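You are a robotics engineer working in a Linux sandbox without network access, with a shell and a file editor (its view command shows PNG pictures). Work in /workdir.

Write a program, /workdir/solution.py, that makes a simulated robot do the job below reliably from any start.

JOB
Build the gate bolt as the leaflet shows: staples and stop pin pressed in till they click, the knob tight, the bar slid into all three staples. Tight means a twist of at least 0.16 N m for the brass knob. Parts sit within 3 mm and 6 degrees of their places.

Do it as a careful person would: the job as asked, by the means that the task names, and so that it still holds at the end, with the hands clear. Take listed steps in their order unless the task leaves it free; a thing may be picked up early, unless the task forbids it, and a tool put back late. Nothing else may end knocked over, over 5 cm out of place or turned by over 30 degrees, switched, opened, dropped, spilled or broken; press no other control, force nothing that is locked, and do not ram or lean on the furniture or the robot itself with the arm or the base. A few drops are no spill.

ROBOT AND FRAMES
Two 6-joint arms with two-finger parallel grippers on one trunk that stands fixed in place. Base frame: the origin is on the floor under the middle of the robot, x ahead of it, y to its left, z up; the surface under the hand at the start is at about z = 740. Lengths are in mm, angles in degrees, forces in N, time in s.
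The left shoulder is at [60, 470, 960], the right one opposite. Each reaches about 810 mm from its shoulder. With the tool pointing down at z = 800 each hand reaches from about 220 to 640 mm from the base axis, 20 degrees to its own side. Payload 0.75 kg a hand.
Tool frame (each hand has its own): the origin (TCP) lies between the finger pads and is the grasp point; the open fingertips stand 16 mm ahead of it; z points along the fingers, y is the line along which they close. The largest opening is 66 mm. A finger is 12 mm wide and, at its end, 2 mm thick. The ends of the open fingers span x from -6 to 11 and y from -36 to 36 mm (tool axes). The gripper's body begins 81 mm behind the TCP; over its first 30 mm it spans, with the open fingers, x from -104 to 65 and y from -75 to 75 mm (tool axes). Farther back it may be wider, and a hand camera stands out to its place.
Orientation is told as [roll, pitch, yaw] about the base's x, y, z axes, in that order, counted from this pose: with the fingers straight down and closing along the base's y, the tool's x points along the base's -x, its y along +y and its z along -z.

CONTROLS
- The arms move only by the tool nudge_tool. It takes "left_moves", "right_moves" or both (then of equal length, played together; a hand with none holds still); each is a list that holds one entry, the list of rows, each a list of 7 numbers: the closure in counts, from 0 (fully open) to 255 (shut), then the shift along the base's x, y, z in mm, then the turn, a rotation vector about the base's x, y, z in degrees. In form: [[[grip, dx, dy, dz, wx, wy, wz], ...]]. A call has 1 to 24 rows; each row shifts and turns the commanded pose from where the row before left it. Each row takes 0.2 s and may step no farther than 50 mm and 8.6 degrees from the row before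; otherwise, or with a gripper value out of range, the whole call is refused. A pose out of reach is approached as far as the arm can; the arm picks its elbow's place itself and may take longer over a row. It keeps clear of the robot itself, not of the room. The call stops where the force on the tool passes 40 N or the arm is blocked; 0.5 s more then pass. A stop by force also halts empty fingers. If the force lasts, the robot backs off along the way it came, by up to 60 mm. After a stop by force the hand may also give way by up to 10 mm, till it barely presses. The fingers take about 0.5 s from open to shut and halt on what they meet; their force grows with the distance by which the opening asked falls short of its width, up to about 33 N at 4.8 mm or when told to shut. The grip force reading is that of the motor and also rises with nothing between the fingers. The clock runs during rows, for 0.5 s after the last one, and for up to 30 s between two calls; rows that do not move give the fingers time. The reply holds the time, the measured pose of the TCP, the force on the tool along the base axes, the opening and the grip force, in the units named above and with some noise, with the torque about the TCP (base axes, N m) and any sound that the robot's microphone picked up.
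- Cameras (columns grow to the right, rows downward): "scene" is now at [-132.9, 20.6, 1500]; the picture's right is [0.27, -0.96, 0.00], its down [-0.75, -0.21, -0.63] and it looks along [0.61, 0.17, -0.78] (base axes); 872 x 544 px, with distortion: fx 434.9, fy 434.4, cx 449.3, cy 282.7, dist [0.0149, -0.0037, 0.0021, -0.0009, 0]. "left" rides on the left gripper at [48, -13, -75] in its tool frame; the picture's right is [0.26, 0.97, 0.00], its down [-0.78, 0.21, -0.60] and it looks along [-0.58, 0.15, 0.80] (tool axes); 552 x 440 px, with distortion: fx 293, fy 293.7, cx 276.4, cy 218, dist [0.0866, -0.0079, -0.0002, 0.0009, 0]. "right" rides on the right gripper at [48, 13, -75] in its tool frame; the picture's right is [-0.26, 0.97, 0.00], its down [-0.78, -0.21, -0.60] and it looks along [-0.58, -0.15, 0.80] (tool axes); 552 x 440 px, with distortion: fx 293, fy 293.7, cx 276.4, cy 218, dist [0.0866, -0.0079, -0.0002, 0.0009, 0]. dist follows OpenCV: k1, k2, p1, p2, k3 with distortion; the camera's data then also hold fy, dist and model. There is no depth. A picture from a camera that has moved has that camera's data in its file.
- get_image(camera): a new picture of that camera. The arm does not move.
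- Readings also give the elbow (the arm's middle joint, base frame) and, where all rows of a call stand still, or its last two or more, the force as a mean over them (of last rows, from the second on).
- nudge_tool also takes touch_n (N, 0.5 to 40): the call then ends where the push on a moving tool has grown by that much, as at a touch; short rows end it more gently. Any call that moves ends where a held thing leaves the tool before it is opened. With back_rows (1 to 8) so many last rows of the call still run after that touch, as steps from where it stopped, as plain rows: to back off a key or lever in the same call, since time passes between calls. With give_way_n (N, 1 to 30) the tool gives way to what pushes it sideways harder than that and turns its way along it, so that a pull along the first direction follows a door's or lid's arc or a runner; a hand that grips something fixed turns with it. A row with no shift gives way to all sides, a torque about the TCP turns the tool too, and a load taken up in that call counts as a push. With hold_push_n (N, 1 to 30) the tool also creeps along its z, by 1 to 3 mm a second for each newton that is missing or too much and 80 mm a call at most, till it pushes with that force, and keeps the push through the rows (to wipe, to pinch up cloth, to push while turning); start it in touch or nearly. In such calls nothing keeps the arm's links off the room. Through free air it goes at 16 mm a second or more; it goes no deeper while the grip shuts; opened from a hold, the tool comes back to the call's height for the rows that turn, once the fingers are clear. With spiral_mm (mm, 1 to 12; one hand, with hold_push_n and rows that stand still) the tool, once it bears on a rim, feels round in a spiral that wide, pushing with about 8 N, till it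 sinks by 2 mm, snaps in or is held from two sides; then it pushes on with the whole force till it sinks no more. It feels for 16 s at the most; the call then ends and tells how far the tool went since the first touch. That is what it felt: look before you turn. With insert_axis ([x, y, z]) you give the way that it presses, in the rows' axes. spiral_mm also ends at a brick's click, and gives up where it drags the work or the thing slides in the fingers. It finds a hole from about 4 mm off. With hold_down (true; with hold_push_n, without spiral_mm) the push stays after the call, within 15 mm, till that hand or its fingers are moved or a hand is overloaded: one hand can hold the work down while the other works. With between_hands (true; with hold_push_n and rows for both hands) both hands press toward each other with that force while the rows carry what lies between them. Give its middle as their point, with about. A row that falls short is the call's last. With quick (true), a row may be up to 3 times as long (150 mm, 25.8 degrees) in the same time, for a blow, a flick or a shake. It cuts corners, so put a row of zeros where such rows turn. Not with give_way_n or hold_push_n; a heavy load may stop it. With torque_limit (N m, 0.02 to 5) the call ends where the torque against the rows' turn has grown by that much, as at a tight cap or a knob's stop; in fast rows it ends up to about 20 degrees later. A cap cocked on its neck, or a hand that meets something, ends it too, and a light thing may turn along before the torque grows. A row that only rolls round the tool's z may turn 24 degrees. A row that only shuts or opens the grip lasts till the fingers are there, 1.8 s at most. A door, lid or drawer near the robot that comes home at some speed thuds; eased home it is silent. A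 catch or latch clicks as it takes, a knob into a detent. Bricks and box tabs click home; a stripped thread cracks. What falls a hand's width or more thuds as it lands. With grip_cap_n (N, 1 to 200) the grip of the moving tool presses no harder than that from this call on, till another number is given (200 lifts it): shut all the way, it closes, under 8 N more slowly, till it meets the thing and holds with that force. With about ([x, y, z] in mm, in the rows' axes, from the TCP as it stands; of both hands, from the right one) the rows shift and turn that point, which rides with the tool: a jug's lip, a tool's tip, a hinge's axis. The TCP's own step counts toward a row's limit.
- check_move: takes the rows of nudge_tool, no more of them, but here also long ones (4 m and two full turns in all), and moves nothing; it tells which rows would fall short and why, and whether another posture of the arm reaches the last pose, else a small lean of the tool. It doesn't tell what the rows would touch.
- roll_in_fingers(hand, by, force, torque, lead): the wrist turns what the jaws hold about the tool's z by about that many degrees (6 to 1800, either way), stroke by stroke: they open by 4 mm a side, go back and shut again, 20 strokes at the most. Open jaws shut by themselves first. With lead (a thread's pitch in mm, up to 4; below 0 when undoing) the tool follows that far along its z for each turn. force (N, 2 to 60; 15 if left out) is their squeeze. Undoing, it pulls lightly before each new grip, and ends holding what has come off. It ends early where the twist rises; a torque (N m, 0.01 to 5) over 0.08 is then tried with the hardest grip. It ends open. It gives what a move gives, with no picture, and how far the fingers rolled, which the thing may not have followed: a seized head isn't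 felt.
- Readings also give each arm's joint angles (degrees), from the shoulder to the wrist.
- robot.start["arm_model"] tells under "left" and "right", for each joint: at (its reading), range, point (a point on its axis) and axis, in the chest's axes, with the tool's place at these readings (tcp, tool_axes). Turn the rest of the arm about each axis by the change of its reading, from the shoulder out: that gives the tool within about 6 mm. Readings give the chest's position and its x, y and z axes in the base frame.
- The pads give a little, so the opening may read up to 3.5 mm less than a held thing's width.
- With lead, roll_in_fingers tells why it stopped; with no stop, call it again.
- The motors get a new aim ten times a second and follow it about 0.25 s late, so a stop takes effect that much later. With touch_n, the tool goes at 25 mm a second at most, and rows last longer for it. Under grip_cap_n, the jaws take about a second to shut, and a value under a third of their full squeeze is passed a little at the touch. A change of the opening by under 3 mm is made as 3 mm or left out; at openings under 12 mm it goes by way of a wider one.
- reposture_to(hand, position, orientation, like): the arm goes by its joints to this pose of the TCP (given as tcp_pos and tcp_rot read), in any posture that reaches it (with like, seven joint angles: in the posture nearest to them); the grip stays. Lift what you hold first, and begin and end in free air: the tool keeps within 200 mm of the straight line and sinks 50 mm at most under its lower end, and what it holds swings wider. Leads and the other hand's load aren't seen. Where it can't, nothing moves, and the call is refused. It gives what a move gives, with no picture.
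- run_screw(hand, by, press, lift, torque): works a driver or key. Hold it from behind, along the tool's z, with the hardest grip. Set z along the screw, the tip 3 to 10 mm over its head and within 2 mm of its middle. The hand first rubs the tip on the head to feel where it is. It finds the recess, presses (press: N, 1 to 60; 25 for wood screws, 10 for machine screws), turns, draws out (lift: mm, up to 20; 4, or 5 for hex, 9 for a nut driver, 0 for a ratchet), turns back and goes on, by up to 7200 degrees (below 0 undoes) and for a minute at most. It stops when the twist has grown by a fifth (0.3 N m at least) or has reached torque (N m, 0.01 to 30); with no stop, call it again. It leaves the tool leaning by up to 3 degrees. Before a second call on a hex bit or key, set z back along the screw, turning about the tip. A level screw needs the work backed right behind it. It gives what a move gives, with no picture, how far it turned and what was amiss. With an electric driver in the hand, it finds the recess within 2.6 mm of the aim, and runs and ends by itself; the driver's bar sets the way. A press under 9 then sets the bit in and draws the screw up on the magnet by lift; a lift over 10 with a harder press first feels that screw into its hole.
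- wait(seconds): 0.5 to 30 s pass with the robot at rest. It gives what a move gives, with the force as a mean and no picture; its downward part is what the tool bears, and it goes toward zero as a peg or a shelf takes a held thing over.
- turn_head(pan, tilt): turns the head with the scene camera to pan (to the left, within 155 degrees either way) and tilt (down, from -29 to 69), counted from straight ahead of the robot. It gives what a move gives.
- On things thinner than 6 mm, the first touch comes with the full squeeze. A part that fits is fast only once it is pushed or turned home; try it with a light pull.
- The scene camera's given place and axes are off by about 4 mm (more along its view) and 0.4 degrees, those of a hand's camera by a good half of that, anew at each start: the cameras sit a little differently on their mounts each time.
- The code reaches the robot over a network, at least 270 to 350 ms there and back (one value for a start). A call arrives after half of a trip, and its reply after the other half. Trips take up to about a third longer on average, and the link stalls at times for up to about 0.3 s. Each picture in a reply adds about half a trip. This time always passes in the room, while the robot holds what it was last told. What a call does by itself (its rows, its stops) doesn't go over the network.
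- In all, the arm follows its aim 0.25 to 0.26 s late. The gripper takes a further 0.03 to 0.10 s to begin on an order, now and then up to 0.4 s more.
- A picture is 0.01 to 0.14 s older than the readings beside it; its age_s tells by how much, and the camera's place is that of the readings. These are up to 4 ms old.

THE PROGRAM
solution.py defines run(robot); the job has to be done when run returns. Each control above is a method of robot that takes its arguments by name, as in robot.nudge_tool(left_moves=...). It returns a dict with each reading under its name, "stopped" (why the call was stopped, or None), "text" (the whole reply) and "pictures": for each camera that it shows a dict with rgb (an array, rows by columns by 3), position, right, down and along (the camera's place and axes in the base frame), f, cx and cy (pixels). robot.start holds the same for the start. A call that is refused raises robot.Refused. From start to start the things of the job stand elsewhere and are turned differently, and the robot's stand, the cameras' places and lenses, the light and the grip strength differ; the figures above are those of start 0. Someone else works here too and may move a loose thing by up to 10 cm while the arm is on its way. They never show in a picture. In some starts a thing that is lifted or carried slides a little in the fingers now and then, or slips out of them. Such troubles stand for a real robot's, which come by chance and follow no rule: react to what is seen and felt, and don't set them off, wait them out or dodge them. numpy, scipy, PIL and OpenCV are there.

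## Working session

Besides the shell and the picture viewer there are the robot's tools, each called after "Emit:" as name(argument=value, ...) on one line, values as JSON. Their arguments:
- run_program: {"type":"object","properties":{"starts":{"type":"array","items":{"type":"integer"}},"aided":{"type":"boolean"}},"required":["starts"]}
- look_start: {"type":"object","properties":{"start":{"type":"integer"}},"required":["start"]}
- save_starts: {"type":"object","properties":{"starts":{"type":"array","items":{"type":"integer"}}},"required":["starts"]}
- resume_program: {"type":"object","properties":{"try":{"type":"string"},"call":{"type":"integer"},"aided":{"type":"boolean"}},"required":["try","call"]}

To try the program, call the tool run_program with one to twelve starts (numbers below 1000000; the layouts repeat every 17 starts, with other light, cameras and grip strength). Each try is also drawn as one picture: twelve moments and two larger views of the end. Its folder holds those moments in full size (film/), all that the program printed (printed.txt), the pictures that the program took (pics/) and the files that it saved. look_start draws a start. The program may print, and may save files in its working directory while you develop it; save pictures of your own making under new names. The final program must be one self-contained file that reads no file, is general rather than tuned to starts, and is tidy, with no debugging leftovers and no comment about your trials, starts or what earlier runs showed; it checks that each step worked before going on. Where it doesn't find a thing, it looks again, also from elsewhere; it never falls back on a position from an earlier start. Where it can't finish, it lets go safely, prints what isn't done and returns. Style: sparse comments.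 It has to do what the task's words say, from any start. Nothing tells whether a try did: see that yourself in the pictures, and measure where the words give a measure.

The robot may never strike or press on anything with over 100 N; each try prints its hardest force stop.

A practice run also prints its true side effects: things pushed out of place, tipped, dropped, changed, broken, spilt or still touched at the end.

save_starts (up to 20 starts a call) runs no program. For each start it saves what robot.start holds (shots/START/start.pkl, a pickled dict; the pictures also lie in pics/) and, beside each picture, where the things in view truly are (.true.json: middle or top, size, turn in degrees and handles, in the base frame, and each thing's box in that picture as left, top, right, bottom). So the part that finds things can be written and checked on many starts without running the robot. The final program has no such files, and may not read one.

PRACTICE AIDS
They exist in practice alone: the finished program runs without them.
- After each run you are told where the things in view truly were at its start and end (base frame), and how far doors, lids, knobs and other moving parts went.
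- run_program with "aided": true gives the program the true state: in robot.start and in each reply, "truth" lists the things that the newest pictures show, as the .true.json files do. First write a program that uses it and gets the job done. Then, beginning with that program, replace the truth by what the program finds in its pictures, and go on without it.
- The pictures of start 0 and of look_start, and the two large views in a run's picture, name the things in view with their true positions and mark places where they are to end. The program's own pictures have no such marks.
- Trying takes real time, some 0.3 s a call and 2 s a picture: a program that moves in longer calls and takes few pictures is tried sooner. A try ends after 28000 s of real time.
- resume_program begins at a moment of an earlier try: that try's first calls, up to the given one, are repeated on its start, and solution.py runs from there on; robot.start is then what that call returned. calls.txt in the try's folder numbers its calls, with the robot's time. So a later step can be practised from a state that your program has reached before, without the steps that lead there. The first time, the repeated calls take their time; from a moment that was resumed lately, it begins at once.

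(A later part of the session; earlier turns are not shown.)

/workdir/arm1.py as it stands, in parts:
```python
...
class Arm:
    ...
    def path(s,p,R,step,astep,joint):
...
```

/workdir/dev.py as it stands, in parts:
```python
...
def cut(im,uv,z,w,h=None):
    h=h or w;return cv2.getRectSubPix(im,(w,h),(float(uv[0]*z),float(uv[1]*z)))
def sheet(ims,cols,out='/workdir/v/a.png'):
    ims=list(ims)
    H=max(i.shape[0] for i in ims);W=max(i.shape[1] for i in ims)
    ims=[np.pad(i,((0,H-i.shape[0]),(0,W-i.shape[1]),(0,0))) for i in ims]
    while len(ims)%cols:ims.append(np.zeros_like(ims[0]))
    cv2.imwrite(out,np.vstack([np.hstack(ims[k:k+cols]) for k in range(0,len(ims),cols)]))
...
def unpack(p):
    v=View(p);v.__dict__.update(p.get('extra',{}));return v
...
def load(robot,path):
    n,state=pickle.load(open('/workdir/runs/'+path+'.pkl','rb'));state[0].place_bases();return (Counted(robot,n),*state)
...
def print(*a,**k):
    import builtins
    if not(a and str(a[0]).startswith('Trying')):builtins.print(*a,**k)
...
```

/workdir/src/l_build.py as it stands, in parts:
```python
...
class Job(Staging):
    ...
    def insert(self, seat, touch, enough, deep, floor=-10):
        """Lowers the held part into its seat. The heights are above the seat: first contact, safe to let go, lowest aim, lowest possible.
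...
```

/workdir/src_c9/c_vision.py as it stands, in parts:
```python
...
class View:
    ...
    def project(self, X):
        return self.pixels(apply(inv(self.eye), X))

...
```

View /workdir/v/a.png

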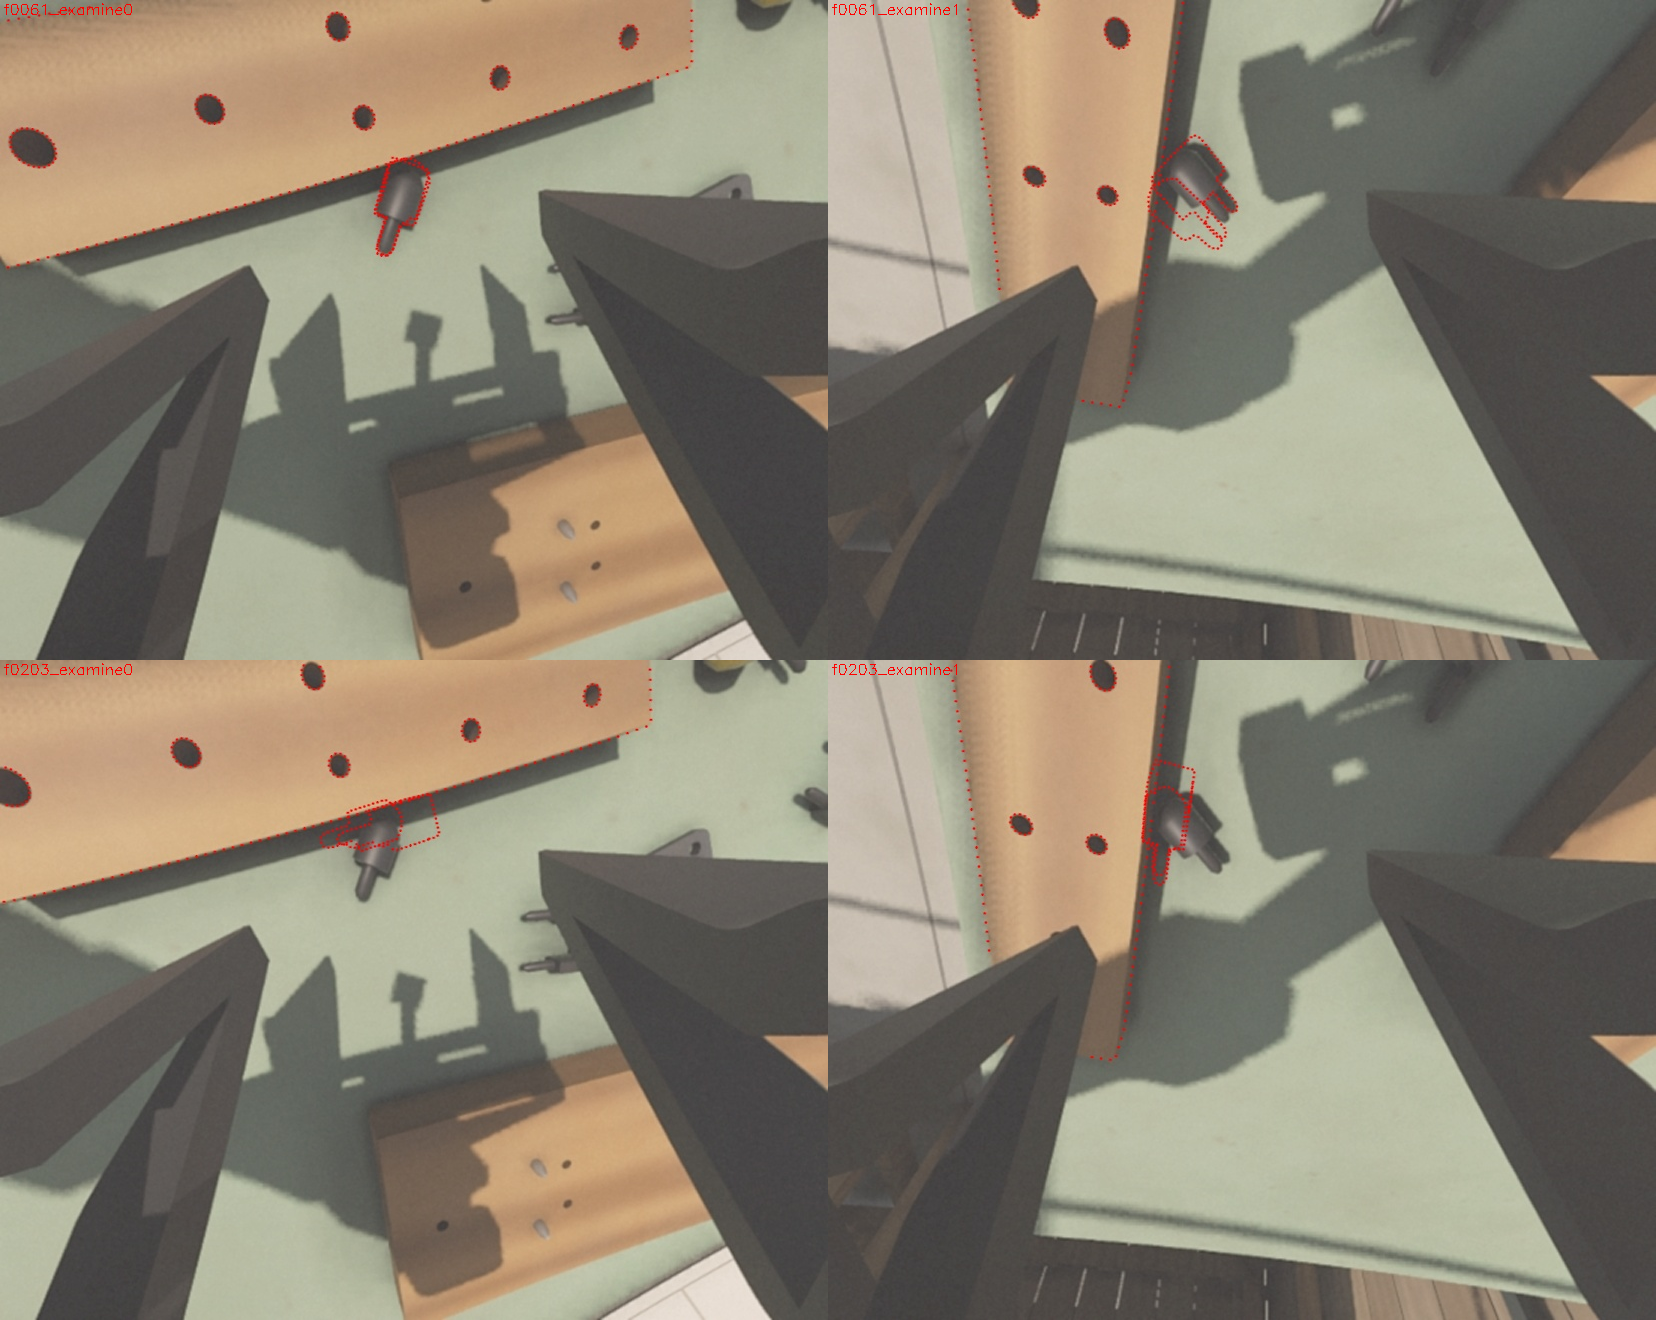

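```bash
cd /workdir && cat /tmp/ev.py; cat > /tmp/m1.py <<'E'
import sys;sys.path.insert(0,'/workdir')
from dev import *
d=pickle.load(open('/workdir/runs/053_start91/v0061_examine.pkl','rb'))
vs,sh,gs,M=d[-1]
ims=[]
for p in vs:
    v=unpack(p);uv=v.project(M[:3,3][None])[0]
    z=4
    R=lambda im:cut(cv2.resize(im,None,fx=z,fy=z,interpolation=cv2.INTER_CUBIC),uv,z,400)
    ims.append(R(v.rgb[:,:,::-1].copy()))
    for k in('steel','metal','light'):
        m=v.maps[k];lo,hi=(0,1) if k=='steel' else np.percentile(m,(1,99))
        ims.append(R(cv2.cvtColor(np.clip((m-lo)/(hi-lo)*255,0,255).astype(np.uint8),cv2.COLOR_GRAY2BGR)))
sheet(ims,4)
E
python3 /tmp/m1.py
```

```text
import sys;sys.path.insert(0,'/workdir')
from dev import *
from multiprocessing import Pool
def do(c):
    vs=[unpack(p) for p in c['views']];g=KINDS['staple'].at(pose((*c['c'][:2],TABLE))@KINDS['staple'].lying)
    sup=[KINDS[n].at(P) for n,P in c['wood']];sup=[t for t in sup if t.distance(apply(g.pose,g.skin))<15];o={}
    for n in SMALL:
        k=KINDS[n];f=search(vs,k.at(pose((*c['c'][:2],TABLE))@k.lying),sup);t=k.at(f.pose)
        o[n]=(f.score,f.count,np.mean([v.contrast(t.solid) for v in vs]),norm(t.centre-c['true'][1]) if c['true'] else 0)
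    return c['f'][5:],c['true'] and c['true'][0],o,len(sup)
if __name__=='__main__':
    R=Pool(2).map(do,pickle.load(open('/tmp/cases.pkl','rb')));pickle.dump(R,open('/tmp/R.pkl','wb'))
    for lab in('staple','pin',None):
        for n in SMALL:
            A=np.array([o[n] for f,l,o,s in R if l==lab]);print(lab,'as',n,len(A),'score',np.sort(A[:,0])[[0,1,2,len(A)//2,-3,-2,-1]],'contrast',np.sort(A[:,2])[[0,1,2,len(A)//2,-3,-2,-1]])
    for f,l,o,s in R:
        ok=[n for n in SMALL if o[n][0]>SURE[n] and o[n][1]>60 and o[n][2]>.4];got=max(ok,key=lambda n:o[n][0]*o[n][1]**.5,default=None)
        if got!=l:print(f,l,got,s,{n:np.round(o[n],2).tolist() for n in o})
```

View /workdir/v/a.png

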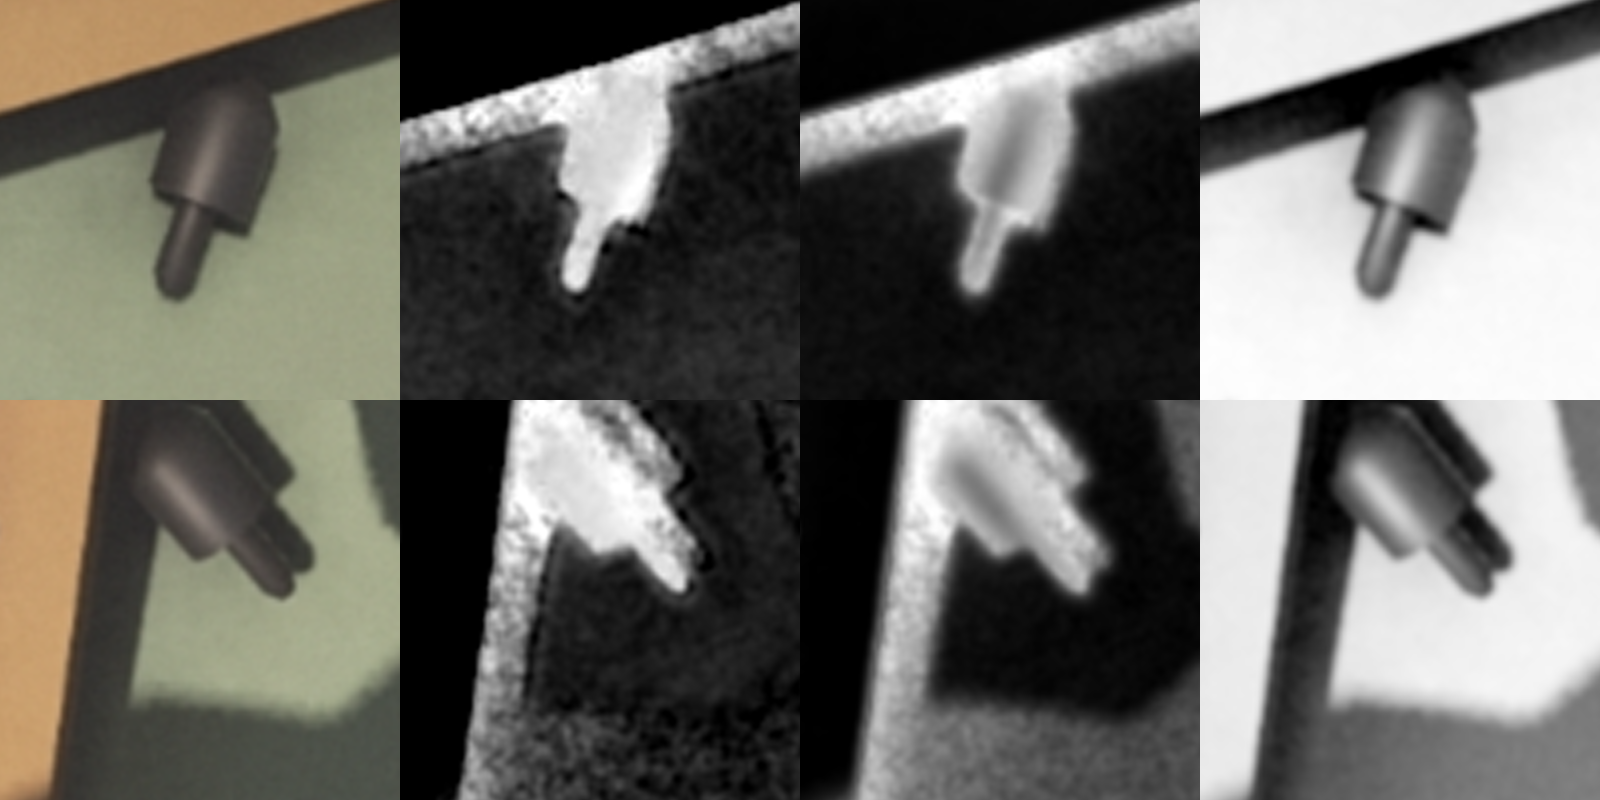

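```bash
cd /workdir && grep -l cases.pkl /tmp/*.py; for f in $(grep -l "dump.*cases.pkl" /tmp/*.py); do echo "# $f"; cat $f; done; ls runs | tr '\n' ' '; du -sh runs; df -h /workdir | tail -1; sed -n 150,230p dev.py
```

```text
/tmp/cases.py
/tmp/ev.py
# /tmp/cases.py
import sys;sys.path.insert(0,'/workdir')
from dev import *
import re
cases=[]
for run in sorted(glob.glob('runs/03[6-9]_start*')+glob.glob('runs/04*_start*')):
    if not os.path.exists(run+'/log.txt'):continue
    s=int(run.split('start')[1]);T=[t for t in map(from_truth,pickle.load(open(f'data/scene_{17+s%17}.pkl','rb'))[1]) if t]
    txt=open(run+'/log.txt').read()
    if '##### find_the_parts' not in txt:continue
    part=txt.split('##### find_the_parts')[1].split('#####')[0].split('TROUBLE')[0]
    for m in re.finditer(r'\d+-(\d+) examine (pin|staple)\[([^\]]*)\]',part):
        f=f'{run}/v{int(m[1]):04d}_examine.pkl'
        if not os.path.exists(f):continue
        c=np.array(m[3].split(),float);t=min((t for t in T if t.name in SMALL),key=lambda t:norm(t.centre-c))
        vs=pickle.load(open(f,'rb'))[-1][0]
        cases.append(dict(f=f,c=c,true=(t.name,t.centre) if norm(t.centre-c)<26 else None,views=vs,wood=[(t.name,t.pose) for t in T if t.name in WOOD]))
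pickle.dump(cases,open('/tmp/cases.pkl','wb'));print(len(cases),sum(c['true'] is None for c in cases))
002_start1 003_start3 004_start3 005_start3 006_start11 006_start4 007_start11 007_start4 008_start1 008_start11 009_start0 010_start0 011_start0 012_start0 013_start0 014_start0 015_start0 016_start0 017_start0 018_start0 019_start0 020_start0 021_start17 021_start18 021_start19 021_start20 021_start21 021_start22 021_start23 021_start24 021_start25 022_start26 022_start27 022_start28 022_start29 022_start30 022_start31 022_start32 022_start33 023_start0 024_start0 025_start0 026_start0 027_start0 028_start0 029_start0 030_start0 031_start0 032_start0 033_start16 033_start9 034_start0 034_start1 034_start10 034_start11 034_start12 034_start2 034_start3 034_start4 034_start5 034_start6 034_start7 034_start8 035_start13 035_start14 035_start15 036_start10 036_start3 037_start10 037_start3 037_start4 037_start6 038_start10 038_start3 038_start4 038_start6 039_start3 039_start4 040_start1 040_start11 040_start12 040_start2 040_start5 040_start6 040_start8 040_start9 041_start9 042_start9 043_start9 044_start34 044_start39 044_start40 044_start41 044_start43 044_start44 044_start45 044_start47 044_start48 044_start49 044_start50 044_start6 045_start45 046_start45 047_start45 048_start45 049_start44 050_start52 050_start53 050_start54 050_start55 050_start56 050_start59 050_start60 050_start62 050_start63 050_start65 050_start66 050_start67 051_start55 052_start68 052_start69 052_start70 052_start71 052_start72 052_start73 052_start74 052_start75 052_start76 052_start77 052_start78 052_start79 053_start80 053_start81 053_start82 053_start83 053_start84 053_start85 053_start86 053_start87 053_start88 053_start89 053_start90 053_start91 25G	runs
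/dev/vda        252G   27G   55G  33% /
    log('TRUTH',[(t['name'],t['centre'],t['yaw'],t['tilt'],t['foot_top_z']) for t in job.robot.truth if any(n in t['name'] for n in names)])
def one(job,name):return min((t for t in job.things if t.name==name),key=lambda t:-t.centre[1])
_send=Arm.send
def _s(a,aims,*ar,**k):
    r=_send(a,aims,*ar,**k)
    if TR['job_step']=='screw_the_knob_in' and a.grip==255 and not a.part and a.opening>20:log('         tw',a.robot.n,'q6 %.1f aim %.1f'%(a.q[5],a.aim[5]),a.reply[a.hand+'_moment'],a.reply[a.hand+'_wrist_force'],a.opening)
    if TR.get('verbose') or abs(a.aim-a.q).max()>7:log('       send',a.robot.n,len(aims),'aim',a.aim.round(1),'q',a.q.round(1),'raw',a.reply[a.hand+'_joint angles'],[l for l in a.reply['text'].split('\n') if not l.startswith(('left_','right_','chest','head','t:'))])
    return r
Arm.send=_s
def resync(a):
    q=a.q.copy();r=a.reply;h=a.hand
    a.read(a.robot.reposture_to(hand=h,position=r[h+'_tcp_pos'],orientation=r[h+'_tcp_rot'],like=r[h+'_joint angles']));a.aim=q;a.bias=a.aim-a.q;log('resync',a.bias)
def retry(job,f,n=3):
    for k in range(n):
        try:return f()
        except Trouble as e:
            log('TROUBLE',e)
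            if k==n-1:raise
            for a in(job.left,job.right):
                if a.part:
                    if a.opening>3:raise
                    job.things.append(a.part);a.part=None
                if a.tip[2]<830:a.open_to(40);a.rise(40)

class Enough(Exception):pass
_attempt=Job.attempt
def _att(job,step,*a):
    name=TR['job_step']=job.todo[0][0].replace(' ','_');log('\n#####',name,job.robot.n,'t',job.builder.reply['t'],'real',round(time.time()-TR.setdefault('t0',time.time())),'cpu',round(time.process_time()));keep(job,name)
    def st(*a):
        try:return step(*a)
        except Trouble as e:
            log('TROUBLE',job.robot.n,name,e);TR['troubles']=TR.get('troubles',0)+1
            if TR['troubles']>TR.get('patience',14) or job.robot.n>2000:raise Enough(str(e))
            raise
    return _attempt(job,st,*a)
Job.attempt=_att
def print(*a,**k):
    import builtins
    if not(a and str(a[0]).startswith('Trying')):builtins.print(*a,**k)
def final(job):
    r=job.robot.get_image(camera='scene')
    if r.get('truth'):
        b=[t for t in r['truth'] if 'board' in t['name']][0];B=pose((*b['centre'][:2],768),(0,0,b['yaw']))
        log('FINAL',[(NAME.get(t['name']),apply(inv(B),t['centre']).round(1).tolist(),t['tilt']) for t in r['truth'] if NAME.get(t['name']) not in(None,)+WOOD])
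def go(robot,path=None,until=None):
    job=restore(robot,path) if path else Job(Counted(robot))
    if path:
        job.todo=[('screw the knob in',) if t[0]=='tighten the knob' else t for t in job.todo if t[0]!='set the knob']
        steps=list(job.steps());job.todo=[([s for s in steps if s[0]==t[0]]+[t])[0] for t in job.todo]
    if until:job.todo=job.todo[:[s[0] for s in job.todo].index(until)+1]
    try:job.build();print('BUILT');log('BUILT')
    except (Trouble,Enough) as e:print('GAVE UP',job.todo[0][0],e);log('GAVE UP',e)
    except Exception:log(traceback.format_exc());print('CRASH',traceback.format_exc()[-300:])
    keep(job,'end');job.withdraw();final(job);return job
Job.g=lambda s:None
```

```bash
cd /workdir && sed -i "s#glob.glob('runs/04\*_start\*')#glob.glob('runs/04*_start*')+glob.glob('runs/05*_start*')#" /tmp/cases.py && time python3 /tmp/cases.py && sed -i 's/f=search(vs,k.at(pose((\*c\[.c.\]\[:2\],TABLE))@k.lying),sup)/f=search(vs,k.at(pose((*c["c"][:2],TABLE))@k.lying),sup,sup)/' /tmp/ev.py && time python3 /tmp/ev.py
```

```text
309 60
staple as staple 186 score [0.5  0.52 0.56 0.72 0.88 0.9  0.94] contrast [0.44 0.47 0.47 0.68 0.82 0.83 0.85]
staple as pin 186 score [0.28 0.29 0.3  0.45 0.61 0.63 0.67] contrast [0.13 0.16 0.22 0.48 0.64 0.65 0.66]
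pin as staple 63 score [0.2  0.21 0.21 0.31 0.43 0.44 0.44] contrast [0.22 0.24 0.25 0.44 0.57 0.57 0.57]
pin as pin 63 score [0.32 0.41 0.47 0.8  0.93 0.94 0.97] contrast [0.4  0.42 0.53 0.73 0.85 0.86 0.86]
None as staple 60 score [0.   0.   0.1  0.19 0.42 0.62 0.69] contrast [-0.02 -0.    0.01  0.15  0.26  0.6   0.65]
None as pin 60 score [0.   0.   0.01 0.17 0.42 0.46 0.5 ] contrast [-0.01 -0.01  0.02  0.13  0.3   0.33  0.53]
040_start6/v0061_examine.pkl pin None 0 {'staple': [0.33, 157.0, 0.47, 13.55], 'pin': [0.47, 99.0, 0.62, 7.43]}
040_start6/v0065_examine.pkl pin None 0 {'staple': [0.37, 158.0, 0.49, 10.89], 'pin': [0.41, 95.0, 0.4, 22.04]}
052_start79/v0068_examine.pkl None staple 0 {'staple': [0.69, 195.0, 0.6, 0.0], 'pin': [0.37, 89.0, 0.3, 0.0]}
053_start91/v0061_examine.pkl pin None 0 {'staple': [0.36, 152.0, 0.27, 17.39], 'pin': [0.32, 94.0, 0.42, 11.0]}
053_start91/v0166_examine.pkl None staple 0 {'staple': [0.62, 61.0, 0.65, 0.0], 'pin': [0.46, 35.0, 0.53, 0.0]}
real	0m3.894s
user	0m1.063s
sys	0m2.373s

real	1m51.037s
user	3m26.742s
sys	0m2.336s
```

```bash
cd /workdir && cat src/d_calib.py src/e_arm.py src/f_room.py
```

```text
ARM_DOUBT = np.array([1.5, 0.6, 0.7, 4, 2, 2.5] + [2, 2, 2.5, 0.3, 0.3, 0.3] + [3, 3, 3, 0.3, 0.3, 0.4])
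HEAD_DOUBT = np.array([4, 4, 8, 0.5, 0.5, 0.5])
ON_TABLE = np.array([60, 60, 0.3, 0.05, 0.05, 20])
SIGHT_NOISE = np.diag([0.35, 0.35, 0.35, 0.08, 0.08, 0.08]) ** 2


class Calibration:
    """Joint zeros, camera mounts and arm bases, estimated together from all sightings of things that lie still."""

    def __init__(self):
        self.where = {'left': slice(0, 18), 'right': slice(18, 36), 'scene': slice(36, 42)}
        self.doubt = np.r_[ARM_DOUBT, ARM_DOUBT, HEAD_DOUBT]
        self.x = np.zeros(42)
        self.cov = np.diag(self.doubt ** 2)
        self.marks, self.sightings = [], []
        self.place_bases()

    def of(self, camera):
        return self.x[self.where[camera]]

    def place_bases(self):
        self.base = {hand: pose(shoulder(hand)) @ twist(self.of(hand)[12:]) @ pose(-shoulder(hand)) for hand in SIDE}
        self.unbase = {hand: inv(M) for hand, M in self.base.items()}

    def mount(self, hand):
        return MOUNT[hand] @ twist(self.of(hand)[6:12])

    def eye(self, camera, state):
        """The camera's true pose for its joint angles or told pose, and how that twists with the calibration."""
        if camera == 'scene':
            E = state @ twist(self.of(camera))
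            return E, adjoint(E)
        M, points, axes = forward(camera, state + self.of(camera)[:6])
        E = self.base[camera] @ M @ self.mount(camera)
        return E, np.c_[np.c_[np.cross(points, axes) * RAD, axes].T, adjoint(E), adjoint(pose(shoulder(camera)))]

    def new_mark(self, M):
        self.marks.append(M)
        self.x = np.r_[self.x, np.zeros(6)]
        self.doubt = np.r_[self.doubt, ON_TABLE]
        self.cov = np.block([[self.cov, np.zeros((len(self.cov), 6))], [np.zeros((6, len(self.cov))), np.diag(ON_TABLE ** 2)]])
        return len(self.marks) - 1

    def mark(self, k):
        return self.marks[k] @ twist(self.x[42 + 6 * k:48 + 6 * k])

    def link(self, camera, state, k):
        E, J = self.eye(camera, state)
        M = self.mark(k)
        row = np.zeros((6, len(self.x)))
        row[:, self.where[camera]] = -adjoint(inv(M)) @ J
        row[:, 42 + 6 * k:48 + 6 * k] = np.eye(6)
        return inv(E) @ M, row

    def expect(self, view, k):
        """The covariance of where mark k appears in this view, as shifts and turns along the room's axes."""
        row = self.link(view.camera, view.state, k)[1]
        A = adjoint(pose(r=self.mark(k)[:3, :3]))
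        return A @ (row @ self.cov @ row.T + SIGHT_NOISE) @ A.T

    def surprise(self, camera, state, k):
        row = self.link(camera, state, k)[1]
        return np.linalg.slogdet(np.eye(6) + solve(SIGHT_NOISE, row @ self.cov @ row.T))[1]

    def add(self, view, k, found):
        A = adjoint(pose(r=found.pose[:3, :3]))
        noise = inv(A.T @ found.weight @ A + 1e-6 * np.eye(6)) + SIGHT_NOISE
        self.sightings.append((view.camera, view.state, k, inv(view.eye) @ found.pose, inv(noise)))
        self.update()

    def update(self):
        for round_ in range(4):
            H = np.diag(1 / self.doubt ** 2)
            g = H @ self.x
            for camera, state, k, seen, weight in self.sightings:
                expected, row = self.link(camera, state, k)
                miss = untwist(inv(seen) @ expected)
                w = weight / (1 + miss @ weight @ miss / 25 if round_ > 1 else 1)
                H += row.T @ w @ row
                g += row.T @ w @ miss
            self.cov = inv(H)
            self.x = self.x - self.cov @ g
            self.place_bases()


REACH, EMPTY = 585.0, 1.2
SLACK = np.array([0.26, 0.76, 0.34, 0.1, 0.06, 0.24])
LIMITS = np.array([(-170, -90, 15, -175, 5, -175), (170, 85, 172, 175, 122, 175)])
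STIFFNESS = np.array([80, 220, 260, 55, 75, 30]) * RAD


class Trouble(Exception):
    pass


def heard(reply):
    return [line for line in reply['text'].splitlines() if line.startswith('heard')]


class Arm:
    """One arm. Poses given to it and taken from it are true poses, corrected by its calibration."""

    def __init__(self, robot, hand, cal, sounds):
        self.robot, self.hand, self.cal, self.sounds, self.grip = robot, hand, cal, sounds, 0
        self.part = self.hold = self.taken = None
        self.field = View(robot.start['pictures'][hand]).seen_from(MOUNT[hand]).without(fingers(66), 4)
        self.read(robot.start)
        self.aim, self.bias = self.q.copy(), np.zeros(6)

    def read(self, reply):
        self.reply = reply
        tilt = Rotation.from_euler('xyz', reply[self.hand + '_tcp_rot'], degrees=True).as_matrix()
        q = np.delete(np.array(reply[self.hand + '_joint angles'], float), 2)
        self.q = joints_at(self.hand, pose(reply[self.hand + '_tcp_pos'], tilt) @ DOWN, q)
        self.opening = reply[self.hand + '_opening']
        self.sounds += heard(reply)

    @property
    def tool(self):
        return self.pose_at(self.q)

    @property
    def tip(self):
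        return apply(self.tool, TIP)

    def pose_at(self, q):
        return self.cal.base[self.hand] @ forward(self.hand, q + self.cal.of(self.hand)[:6])[0]

    def solve(self, M):
        q = inverse(self.hand, self.cal.unbase[self.hand] @ M)
        return None if q is None else q - self.cal.of(self.hand)[:6]

    def ease(self, *poses):
        """How far the postures stay from the joints' limits and from a straight elbow or wrist, in degrees."""
        least = 90
        for M in poses:
            q = self.solve(M)
            if q is None:
                return -90
            waist, lift, elbow, roll, pitch, spin = q.tolist()
            least = min(least, 120 - abs(waist), 2 * (66 - lift), lift + 60, elbow - 36, 165 - elbow,
                        160 - abs(roll), 1.5 * (pitch - 16), 121 - pitch, 168 - abs(spin))
        return least

    def sees(self, M, X):
        """The share of some points that the camera has in view past the open fingers."""
        return 1 - covered(self.field.hidden, self.field.project(apply(inv(M), X))).mean()

    def look(self):
        reply = self.robot.get_image(camera=self.hand)
        self.sounds += heard(reply)
        view = View(reply['pictures'][self.hand])
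        view.camera, view.state = self.hand, joints_at(self.hand, view.told @ inv(MOUNT[self.hand]), self.q)
        view.eye = self.cal.eye(self.hand, view.state)[0]
        view.tool = view.eye @ inv(self.cal.mount(self.hand))
        view.hidden = view.mask(placed(fingers(self.opening), view.tool), 3)
        return view

    def send(self, aims, still=0, **options):
        """Commands a series of joint angles. Returns why the move was stopped, if it was."""
        steps, last = [], self.aim
        for aim in aims:
            poses = [forward(self.hand, q)[0] for q in [last] + self.sweep(aim, last, 45, 8)]
            steps += [np.r_[b[:3, 3] - a[:3, 3], rotvec(b[:3, :3] @ a[:3, :3].T)] for a, b in zip(poses, poses[1:])]
            last = aim
        rows = [[float(self.grip)] + [round(float(x), 3) for x in step] for step in steps + [np.zeros(6)] * still]
        self.aim = last
        for k in range(0, len(rows), 24):
            self.read(self.robot.nudge_tool(**{self.hand + '_moves': [rows[k:k + 24]]}, **options))
            if self.reply['stopped'] or 'out of reach' in self.reply['text']:
                self.aim, self.bias = self.q.copy(), np.zeros(6)
                return self.reply['stopped'] or 'it fell short'

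    def follow(self, path):
        """Each joint is led by its friction slack while it moves. What it then still misses goes into its bias,
        though only in part where it may be noise."""
        points = forward(self.hand, path[-1])[1]
        slack = SLACK * [1, 0.2 + 0.8 * norm((points[3] - points[0])[:2]) / 480, 1, 1, 1, 1]
        lead, last, aims = np.zeros(6), self.q, []
        for q in path:
            step = q - last
            lead = lead + np.clip(abs(step) / 0.05, 0, 1) ** 2 * (np.sign(step) * slack - lead)
            aims.append(q + self.bias + lead)
            last = q
        stopped = self.send(aims + [aims[-1]] * 2 + [path[-1] + self.bias])
        if stopped:
            raise Trouble(f'the {self.hand} arm was stopped: {stopped}')
        miss = path[-1] - self.q
        self.bias = self.bias + miss * (1 - 0.6 * np.exp(-np.mean(miss ** 2) / 0.3 ** 2))

    def line(self, M, step=25, swing=5):
        A = self.tool
        far, turned = gap(A, M)
        n = int(np.ceil(max(far / step, turned / swing, 1)))
        path = [self.solve(between(A, M, t)) for t in np.arange(1, n + 1) / n]
        if any(q is None for q in path):
            raise Trouble('a pose is out of reach')
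        return list(np.unwrap([self.q] + path, axis=0, period=360)[1:])

    def sweep(self, q1, q0=None, step=35, swing=6.5):
        q0 = self.q if q0 is None else q0
        parts = 8 if abs(q1 - q0).max() > 10 else 1
        poses = [forward(self.hand, q0 + (q1 - q0) * t)[0] for t in np.linspace(0, 1, parts + 1)]
        rate = max(max(far / step, turned / swing) for far, turned in map(gap, poses, poses[1:]))
        n = int(np.ceil(max(parts * rate, 1)))
        return [q0 + (q1 - q0) * t for t in np.arange(1, n + 1) / n]

    def raised(self, q, height):
        """The joints for the same pose higher up, drawn in as far as the reach demands."""
        M = shift(z=height) @ self.pose_at(q)
        wrist = apply(M, -HAND * EZ) - shoulder(self.hand)
        M[:3, 3] -= wrist * max(0, 1 - REACH / norm(wrist))
        high = self.solve(M)
        return np.clip(q + wrap(high - q), *LIMITS) if height else q

    def levelled(self, q0, q1):
        """A sweep in which the height of the fingertips changes evenly."""
        path = [q0] + self.sweep(q1, q0)
        heights = np.array([apply(self.pose_at(q), TIP)[2] for q in path])
        errors = np.linspace(heights[0], heights[-1], len(path)) - heights
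        return [self.raised(q, error) for q, error in zip(path[1:-1], errors[1:-1])] + [q1]

    def route(self, goal, things):
        """Joint angles that lead to the goal, over the things where need be. A part is carried low, so that it cannot fall far."""
        ends = np.r_[finger_points(self.opening), apply(self.hold, self.part.skin) if self.part else finger_points(65.9 * (1 - self.grip / 255))]

        def room(path):
            poses = [self.pose_at(q) for q in path]
            return min(clearance(spread(poses, BODY), things), clearance(spread(poses, ends), things) + 12 * bool(self.part))

        lifts = {height: self.sweep(self.raised(self.q, height)) for height in (0, 20, 45, 80, 140, 200)}
        drops = {height: self.sweep(self.raised(goal, height), goal)[::-1] + [goal] for height in lifts}
        need, best = min(30, room([self.q]) - 1, room([goal]) - 1), None
        for rise, fall in sorted(itertools.product(lifts, drops), key=lambda pair: max(pair) + sum(pair)):
            lift, drop = lifts[rise] if rise else [], drops[fall][1:] if fall else []
            middle = self.levelled(lifts[rise][-1], drops[fall][0])
            margin = min(room(middle) - max(need, min(35, 10 + 2.5 * len(middle))), room(lift + middle[-1:] + drop) - need)
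            if best is None or margin > best[0]:
                best = margin, lift + middle + drop
            if margin >= 0:
                break
        return best[1]

    def travel(self, M, things):
        goal = self.solve(M)
        if goal is None:
            raise Trouble('a pose is out of reach')
        self.follow(self.route(goal, things))

    def miss(self, M, point=TIP):
        return np.r_[apply(M, point) - apply(self.tool, point), rotvec(M[:3, :3] @ self.tool[:3, :3].T)]

    def trim(self, M, point, tolerance):
        """The joint angles that bring a point of the tool to its place, moving the stickier joints least."""
        A, points, axes = forward(self.hand, self.q + self.cal.of(self.hand)[:6])
        J = np.c_[np.cross(axes, apply(A, point) - points) * RAD, axes].T / tolerance[:, None]
        miss, best = self.miss(M, point) / tolerance, None
        for big in itertools.product((0, 1), repeat=3):
            free = np.r_[big, 1, 1, 1]
            step = solve((J * free).T @ (J * free) + 0.1 * np.eye(6), (J * free).T @ miss)
            cost = norm(miss - J @ step) ** 2 + 0.35 * sum(big)
            if best is None or cost < best[0]:
                best = cost, self.q + step
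        return best[1]

    def settle(self, M, within, height, point=TIP):
        """Corrects the pose until it is near enough, asking for less with each try."""
        tolerance = np.array([within, within, height, 1.5 * within + 0.3, 1.5 * within + 0.3, within + 0.1])
        for leniency in (1, 1, 1, 1, 1.2, 1.4, 1.6, 1.9, 2.3, 3):
            miss = self.miss(M, point)
            if max(norm(miss[:2]) / within, *abs(miss / tolerance)) < leniency:
                return
            far = norm(miss[:3]) > 4 or norm(miss[3:]) > 3
            self.follow(self.line(M, 8, 3) if far else [self.trim(M, point, tolerance)])
        raise Trouble(f'the {self.hand} hand does not get to its place')

    def creep(self, M, point=TIP, step=2.5, way=-EZ):
        """Goes along a way to a pose in small, corrected steps until it meets something. Returns how far it stays short."""
        free, stalls = self.bias, 0
        short = self.miss(M, point)[:3] @ way
        while short > 0.4 and stalls < 3:
            self.follow([self.trim(pose(-way * max(short - step, -0.5)) @ M, point, np.array([0.6, 0.6, 0.7, 1.2, 1.2, 0.7]))])
            short, before = self.miss(M, point)[:3] @ way, short
            stalls = stalls + 1 if before - short < 0.5 else 0
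            if before - short > 0.6 * step:
                free = self.bias
        self.relax(free)
        return short

    def glide(self, A, B, step=12):
        """Follows the line from one pose to another in corrected steps."""
        n = int(np.ceil(max(gap(A, B)[0] / step, 1)))
        for t in np.arange(1, n + 1) / n:
            self.follow(self.line(between(A, B, t), 4))

    def shove(self, M, way, length):
        """Pushes along a line from a pose, in ever smaller steps. Returns how far it got."""
        gone = lambda: -self.miss(M)[:3] @ way
        for _ in range(int(length / 6) + 9):
            if length - gone() < 0.6:
                break
            self.follow(self.line(pose(way * (gone() + min(0.6 * (length - gone()) + 0.3, 9))) @ M, 3))
        return gone()

    def relax(self, bias):
        self.bias = bias
        self.send([self.q + bias], still=1)

    def rise(self, height, back=0):
        self.follow(self.line(self.pose_at(self.raised(self.solve(self.tool @ shift(z=-back)), height)), 12))

    def lean(self, force, point=TIP):
        """The joint offsets that make a point of the tool push with a force."""
        M, points, axes = forward(self.hand, self.q)
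        return np.cross(axes, apply(M, point) - points) @ force / 1000 / STIFFNESS

    def open_to(self, width):
        grip, self.grip = self.grip, float(np.clip(255 * (1 - width / 65.9), 0, 255))
        if grip != self.grip or abs(self.opening - width) > 3:
            self.send([], still=3)


class Thing:
    """`lying` is its usual pose on a point of the table and `odd` lists the others.
    `carry` lists grips to move it with, `mount` those to build it in with."""

    def __init__(self, name, shape, lying=np.eye(4), carry=(), mount=None, odd=()):
        self.name, self.lying, self.odd, self.pose = name, lying, list(odd), lying
        self.carry, self.mount, self.mark = carry, mount or carry, None
        self.reshape(shape)

    def reshape(self, shape):
        self.shape = shape
        solids = [X for X, material in shape if material not in ('hole', 'steel')]
        self.lo, self.hi = np.array([X.min(0) for X in solids]), np.array([X.max(0) for X in solids])
        self.middle = (self.lo.min(0) + self.hi.max(0)) / 2
        self.radius, self.corners = norm(self.hi.max(0) - self.middle), np.concatenate(solids)
        self.skin = np.concatenate([lattice(*np.c_[lo, hi].ravel(), 12) for lo, hi in zip(self.lo, self.hi)])

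    @property
    def centre(self):
        return apply(self.pose, self.middle)

    @property
    def solid(self):
        return placed(self.shape, self.pose)

    def at(self, M):
        other = copy.copy(self)
        other.pose = M
        return other

    def showing(self, M):
        """Its shape as it shows in a pose. Steep faces of the bar mirror the table and give no edge."""
        if self.name != 'bar':
            return self.shape
        return BAR_BODY + [piece for normal, pieces in BAR_FACES if M[2, :3] @ normal > 0.35 for piece in pieces]

    def gaps(self, X):
        X = apply(inv(self.pose), X)[:, None]
        out = np.maximum(self.lo - X, X - self.hi)
        return (norm(np.maximum(out, 0), axis=2) + np.minimum(out.max(2), 0)).min(1)

    def distance(self, X, horizon=60):
        return self.gaps(X[norm(X - self.centre, axis=1) < self.radius + horizon]).min(initial=horizon)

    def surroundings(self, margin=15):
        """Points that have to be in view to see the whole of it."""
        X = apply(self.pose, box(*np.c_[self.lo.min(0), self.hi.max(0)].ravel())) - self.centre
        return self.centre + np.r_[X * [1 + margin / self.radius, 1 + margin / self.radius, 1], X / 4]


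def spread(poses, X):
    poses = np.reshape(poses, (-1, 4, 4))
    return (np.einsum('pij,nj->pni', poses[:, :3, :3], X) + poses[:, None, :3, 3]).reshape(-1, 3)


def finger_points(opening):
    return np.concatenate([FINGER * [1, s, 1] + [0, s * opening / 2, 0] for s in (1, -1)])


def clearance(X, things, table=True):
    return min([X[:, 2].min() - TABLE if table else 60] + [thing.distance(X) for thing in things])


def grasp(point, approach, closing):
    """The tool's pose with the ends of the fingers at a point."""
    z = np.asarray(approach, float) / norm(approach)
    y = closing - z * (z @ closing)
    R = np.c_[np.cross(y, z), y, z] / [norm(y), norm(y), 1]
    return pose(point - R @ TIP, R)


def above(G, height):
    """A pose from which the open fingers come down to G without moving sideways."""
    up = EZ - G[:3, 1] * G[2, 1]
    return pose(up * height / norm(up)) @ G


def aimed(hand, point, distance, yaw, lean, tilt):
    """The tool's pose at which its camera sees a point just beyond the fingertips."""
    camera = MOUNT[hand][:3, 3]
    ray = 0.25 * EX - camera / norm(camera)
    R = rot(yaw * EZ) @ rot(lean * EX) @ rot(tilt * EY) @ DOWN[:3, :3]
    return pose(point - R @ (camera + ray * distance / norm(ray)), R)


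Grip = collections.namedtuple('Grip', 'pose width opening weight')


def grips(point, down, across, width, tilts, gaps=(8, 4.5), weight=1.0, rise=0.0):
    """Grips across a part. A leaning tool is set higher by `rise` times the sine of its lean."""
    return [Grip(grasp(point - down * rise * abs(np.sin(tilt * RAD)), rot(across * tilt) @ down, across * sign), width,
                 min(width + 2 * gap, 65.9), weight * (1 - abs(tilt) / 70) * (1 if gap == gaps[0] else 0.8))
            for tilt in tilts for sign in (1, -1) for gap in gaps]


def slanted(point, width):
    """The grip on a lying part that leaves the hand clear of the board once the part stands upright."""
    approach = rot(40 * EY) @ EX
    return [Grip(grasp(point, approach, np.cross(EX, approach)), width, width + 2 * gap, weight) for gap, weight in ((8, 1), (4.5, 0.8))]


def plate_grips(x, across, width):
    return grips((x, 0, 1), -EZ, across, width, (0, 8, -8, 16, -16, 24, -24), (8,), 1 - abs(x) / 25, 4.9)


def bar_grips(x):
    return grips((x, 0, -1.5), -EZ, EY, 18, (0, 10, -10, 20, -20, 30, -30), (7, 4.5), rise=4.9)


def on_side(height, middle):
    return shift(z=height) @ turn(y=90) @ shift(z=-middle)


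def small_grips(*spots):
    return [grip for point, across, width, weight in spots for grip in grips(point, EX, across, width, LEANS, weight=weight, rise=3)]


LEANS = (0, 12, -12, 24, -24, 36, -36, 48, -48)
KINDS = {thing.name: thing for thing in (
    Thing('board', BOARD, shift(z=BOARD_H)),
    Thing('rack', RACK),
    Thing('rest', REST),
    Thing('back plate', BACK, carry=[grip for x in (0, 10, -10) for grip in plate_grips(x, EY, 54)]),
    Thing('keeper plate', KEEPER, carry=plate_grips(0, EY, 54) + plate_grips(0, EX, 52)),
    Thing('bar', BAR, shift(z=6), bar_grips(0), odd=[shift(z=9) @ turn(x=90)]),
    Thing('knob', KNOB, on_side(13, 12.8), small_grips(((7.5, 0, 21), EY, 26, 1), ((5, 0, 3), EY, 15, 0.5), ((3, 0, 12.8), EZ, 39.6, 0.3)),
          slanted((2.5, 0, 18.5), 26), [shift(z=32.6) @ DOWN]),
    Thing('staple', STAPLE, on_side(7, 1.1),
          small_grips(((4.5, 0, 8), EY, 32, 1), ((4, 0, 15.7), EZ, 5, 0.5), ((4, 13, 6), EY, 6, 0.45), ((4, -13, 6), EY, 6, 0.45)),
          slanted((0, 0, 9), 32), [shift(z=18.2) @ DOWN, shift(z=16) @ turn(x=90)]),
    Thing('pin', PIN, on_side(8, 3), small_grips(((5, 0, 8), EY, 15.5, 1), ((4, 0, -7), EY, 5.7, 0.45), ((3, 0, 3), EZ, 34, 0.3)),
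          slanted((2, 0, 7), 15.5)))}
ROBOT = Thing('robot', [(box(0, 188, -700, 700, 700, 842), 'metal')] + [(box(0, 203, y - 90, y + 90, 700, 900), 'metal') for y in (-470, 470)])
MIDWAY = Thing('midway', [(box(270, 450, -90, 90, TABLE, TABLE + 20), 'green')])


def best_of(options, bound, exact):
    """The option whose exact merit is highest and above zero. `bound` is a quick upper limit of that merit."""
    top, choice = 0, None
    for limit, option in sorted(((bound(option), option) for option in options), key=lambda pair: -pair[0]):
        if limit <= top:
            break
        merit = min(limit, exact(option))
        if merit > top:
            top, choice = merit, option
    return choice
```

```bash
cd /workdir && cat > /tmp/m2.py <<'E'
import sys;sys.path.insert(0,'/workdir')
from dev import *
C=pickle.load(open('/tmp/cases.pkl','rb'));R=pickle.load(open('/tmp/R.pkl','rb'))
for n in SMALL:print(n,np.sort([o[n][1] for f,l,o,s in R if l==n])[[0,1,2,3,5,10,30,-1]])
bad=sorted([(o[l][0],k) for k,(f,l,o,s) in enumerate(R) if l])[:12]
ims=[]
for sc,k in bad:
    c=C[k];print(c['f'],c['true'][0],round(sc,2))
    for p in c['views']:
        v=unpack(p);uv=v.project(np.array(c['true'][1])[None])[0];z=3
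        Rr=lambda im:cut(cv2.resize(im,None,fx=z,fy=z,interpolation=cv2.INTER_CUBIC),uv,z,270)
        ims.append(Rr((255*(v.rgb[:,:,::-1]/255)**.6).astype(np.uint8)))
sheet(ims,6)
E
python3 /tmp/m2.py
```

```text
staple [180 186 187 190 191 193 196 219]
pin [ 87  87  88  89  89  90  93 101]
runs/053_start91/v0061_examine.pkl pin 0.32
runs/040_start6/v0065_examine.pkl pin 0.41
runs/040_start6/v0061_examine.pkl pin 0.47
runs/044_start6/v0086_examine.pkl staple 0.5
runs/050_start52/v0082_examine.pkl staple 0.52
runs/053_start91/v0075_examine.pkl staple 0.56
runs/044_start50/v0064_examine.pkl staple 0.56
runs/053_start83/v0074_examine.pkl staple 0.56
runs/052_start71/v0065_examine.pkl staple 0.57
runs/052_start69/v0111_examine.pkl staple 0.58
runs/044_start40/v0077_examine.pkl staple 0.59
runs/052_start75/v0080_examine.pkl staple 0.59
```

View /workdir/v/a.png

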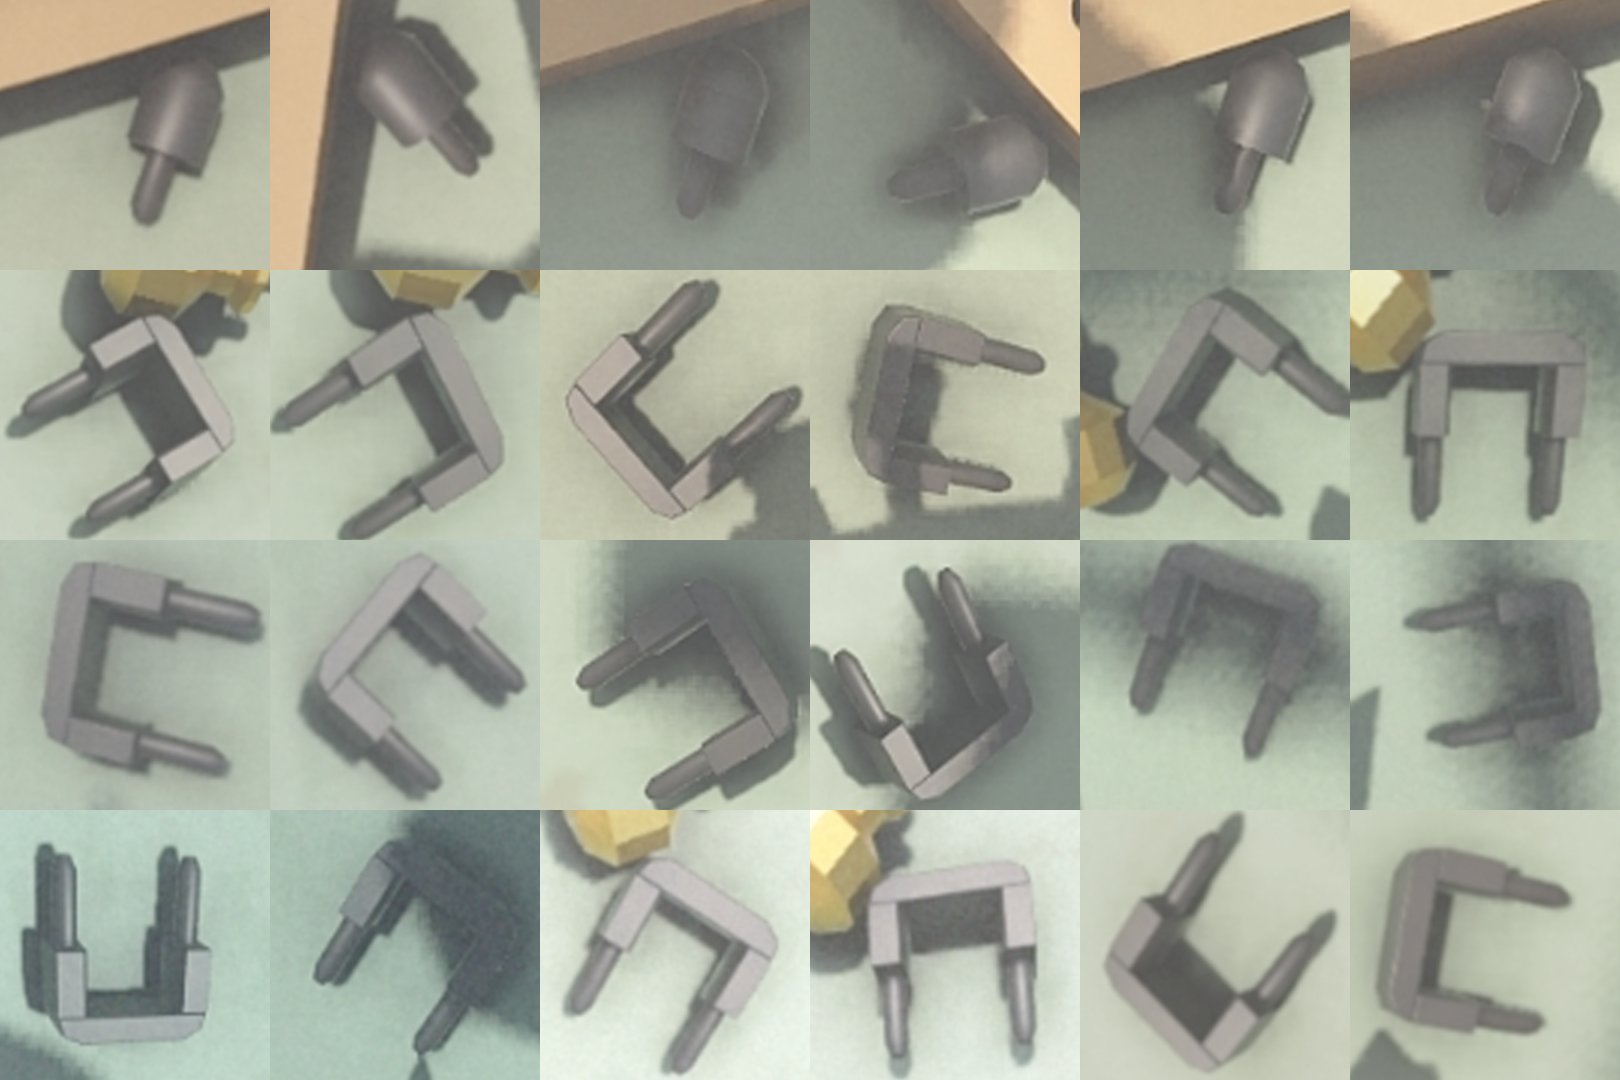

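```bash
cd /workdir && cat > /tmp/m3.py <<'E'
import sys;sys.path.insert(0,'/workdir')
from dev import *
C=pickle.load(open('/tmp/cases.pkl','rb'));R=pickle.load(open('/tmp/R.pkl','rb'))
bad=sorted([(o[l][0],k) for k,(f,l,o,s) in enumerate(R) if l])[:12]
ims=[]
for sc,k in [bad[i] for i in (0,1,2,4,7,9)]:
    c=C[k]
    for p in c['views']:
        v=unpack(p);uv=v.project(np.array(c['true'][1])[None])[0];z=3
        Rr=lambda im:cut(cv2.resize(im,None,fx=z,fy=z,interpolation=cv2.INTER_CUBIC),uv,z,250)
        G=lambda m,lo,hi:Rr(cv2.cvtColor(np.clip((m-lo)/(hi-lo)*255,0,255).astype(np.uint8),cv2.COLOR_GRAY2BGR))
        I=v.image;dark=np.percentile(I.mean(2),2)
        t=(I[...,0]+I[...,2])/2-I[...,1]
        print(c['f'],round(dark,1),np.percentile(I.mean(2),(18,50,90)).round())
        ims+=[G(v.maps['steel'],0,1),G(t,-6,3),G(I.mean(2),dark*.8,dark*1.6)]
sheet(ims,6)
E
python3 /tmp/m3.py
```

```text
runs/053_start91/v0061_examine.pkl 42.4 [ 52. 116. 152.]
runs/053_start91/v0061_examine.pkl 44.5 [ 49.  75. 165.]
runs/040_start6/v0065_examine.pkl 55.3 [ 65. 105. 199.]
runs/040_start6/v0065_examine.pkl 55.8 [ 64. 115. 206.]
runs/040_start6/v0061_examine.pkl 48.5 [ 59.  92. 174.]
runs/040_start6/v0061_examine.pkl 55.1 [ 62. 100. 190.]
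runs/050_start52/v0082_examine.pkl 46.8 [ 54. 143. 165.]
runs/050_start52/v0082_examine.pkl 48.7 [ 57. 144. 176.]
runs/053_start83/v0074_examine.pkl 50.0 [ 65.  92. 177.]
runs/053_start83/v0074_examine.pkl 48.3 [ 56.  91. 183.]
runs/052_start69/v0111_examine.pkl 50.1 [ 54.  79. 177.]
runs/052_start69/v0111_examine.pkl 44.6 [ 50.  78. 156.]
```

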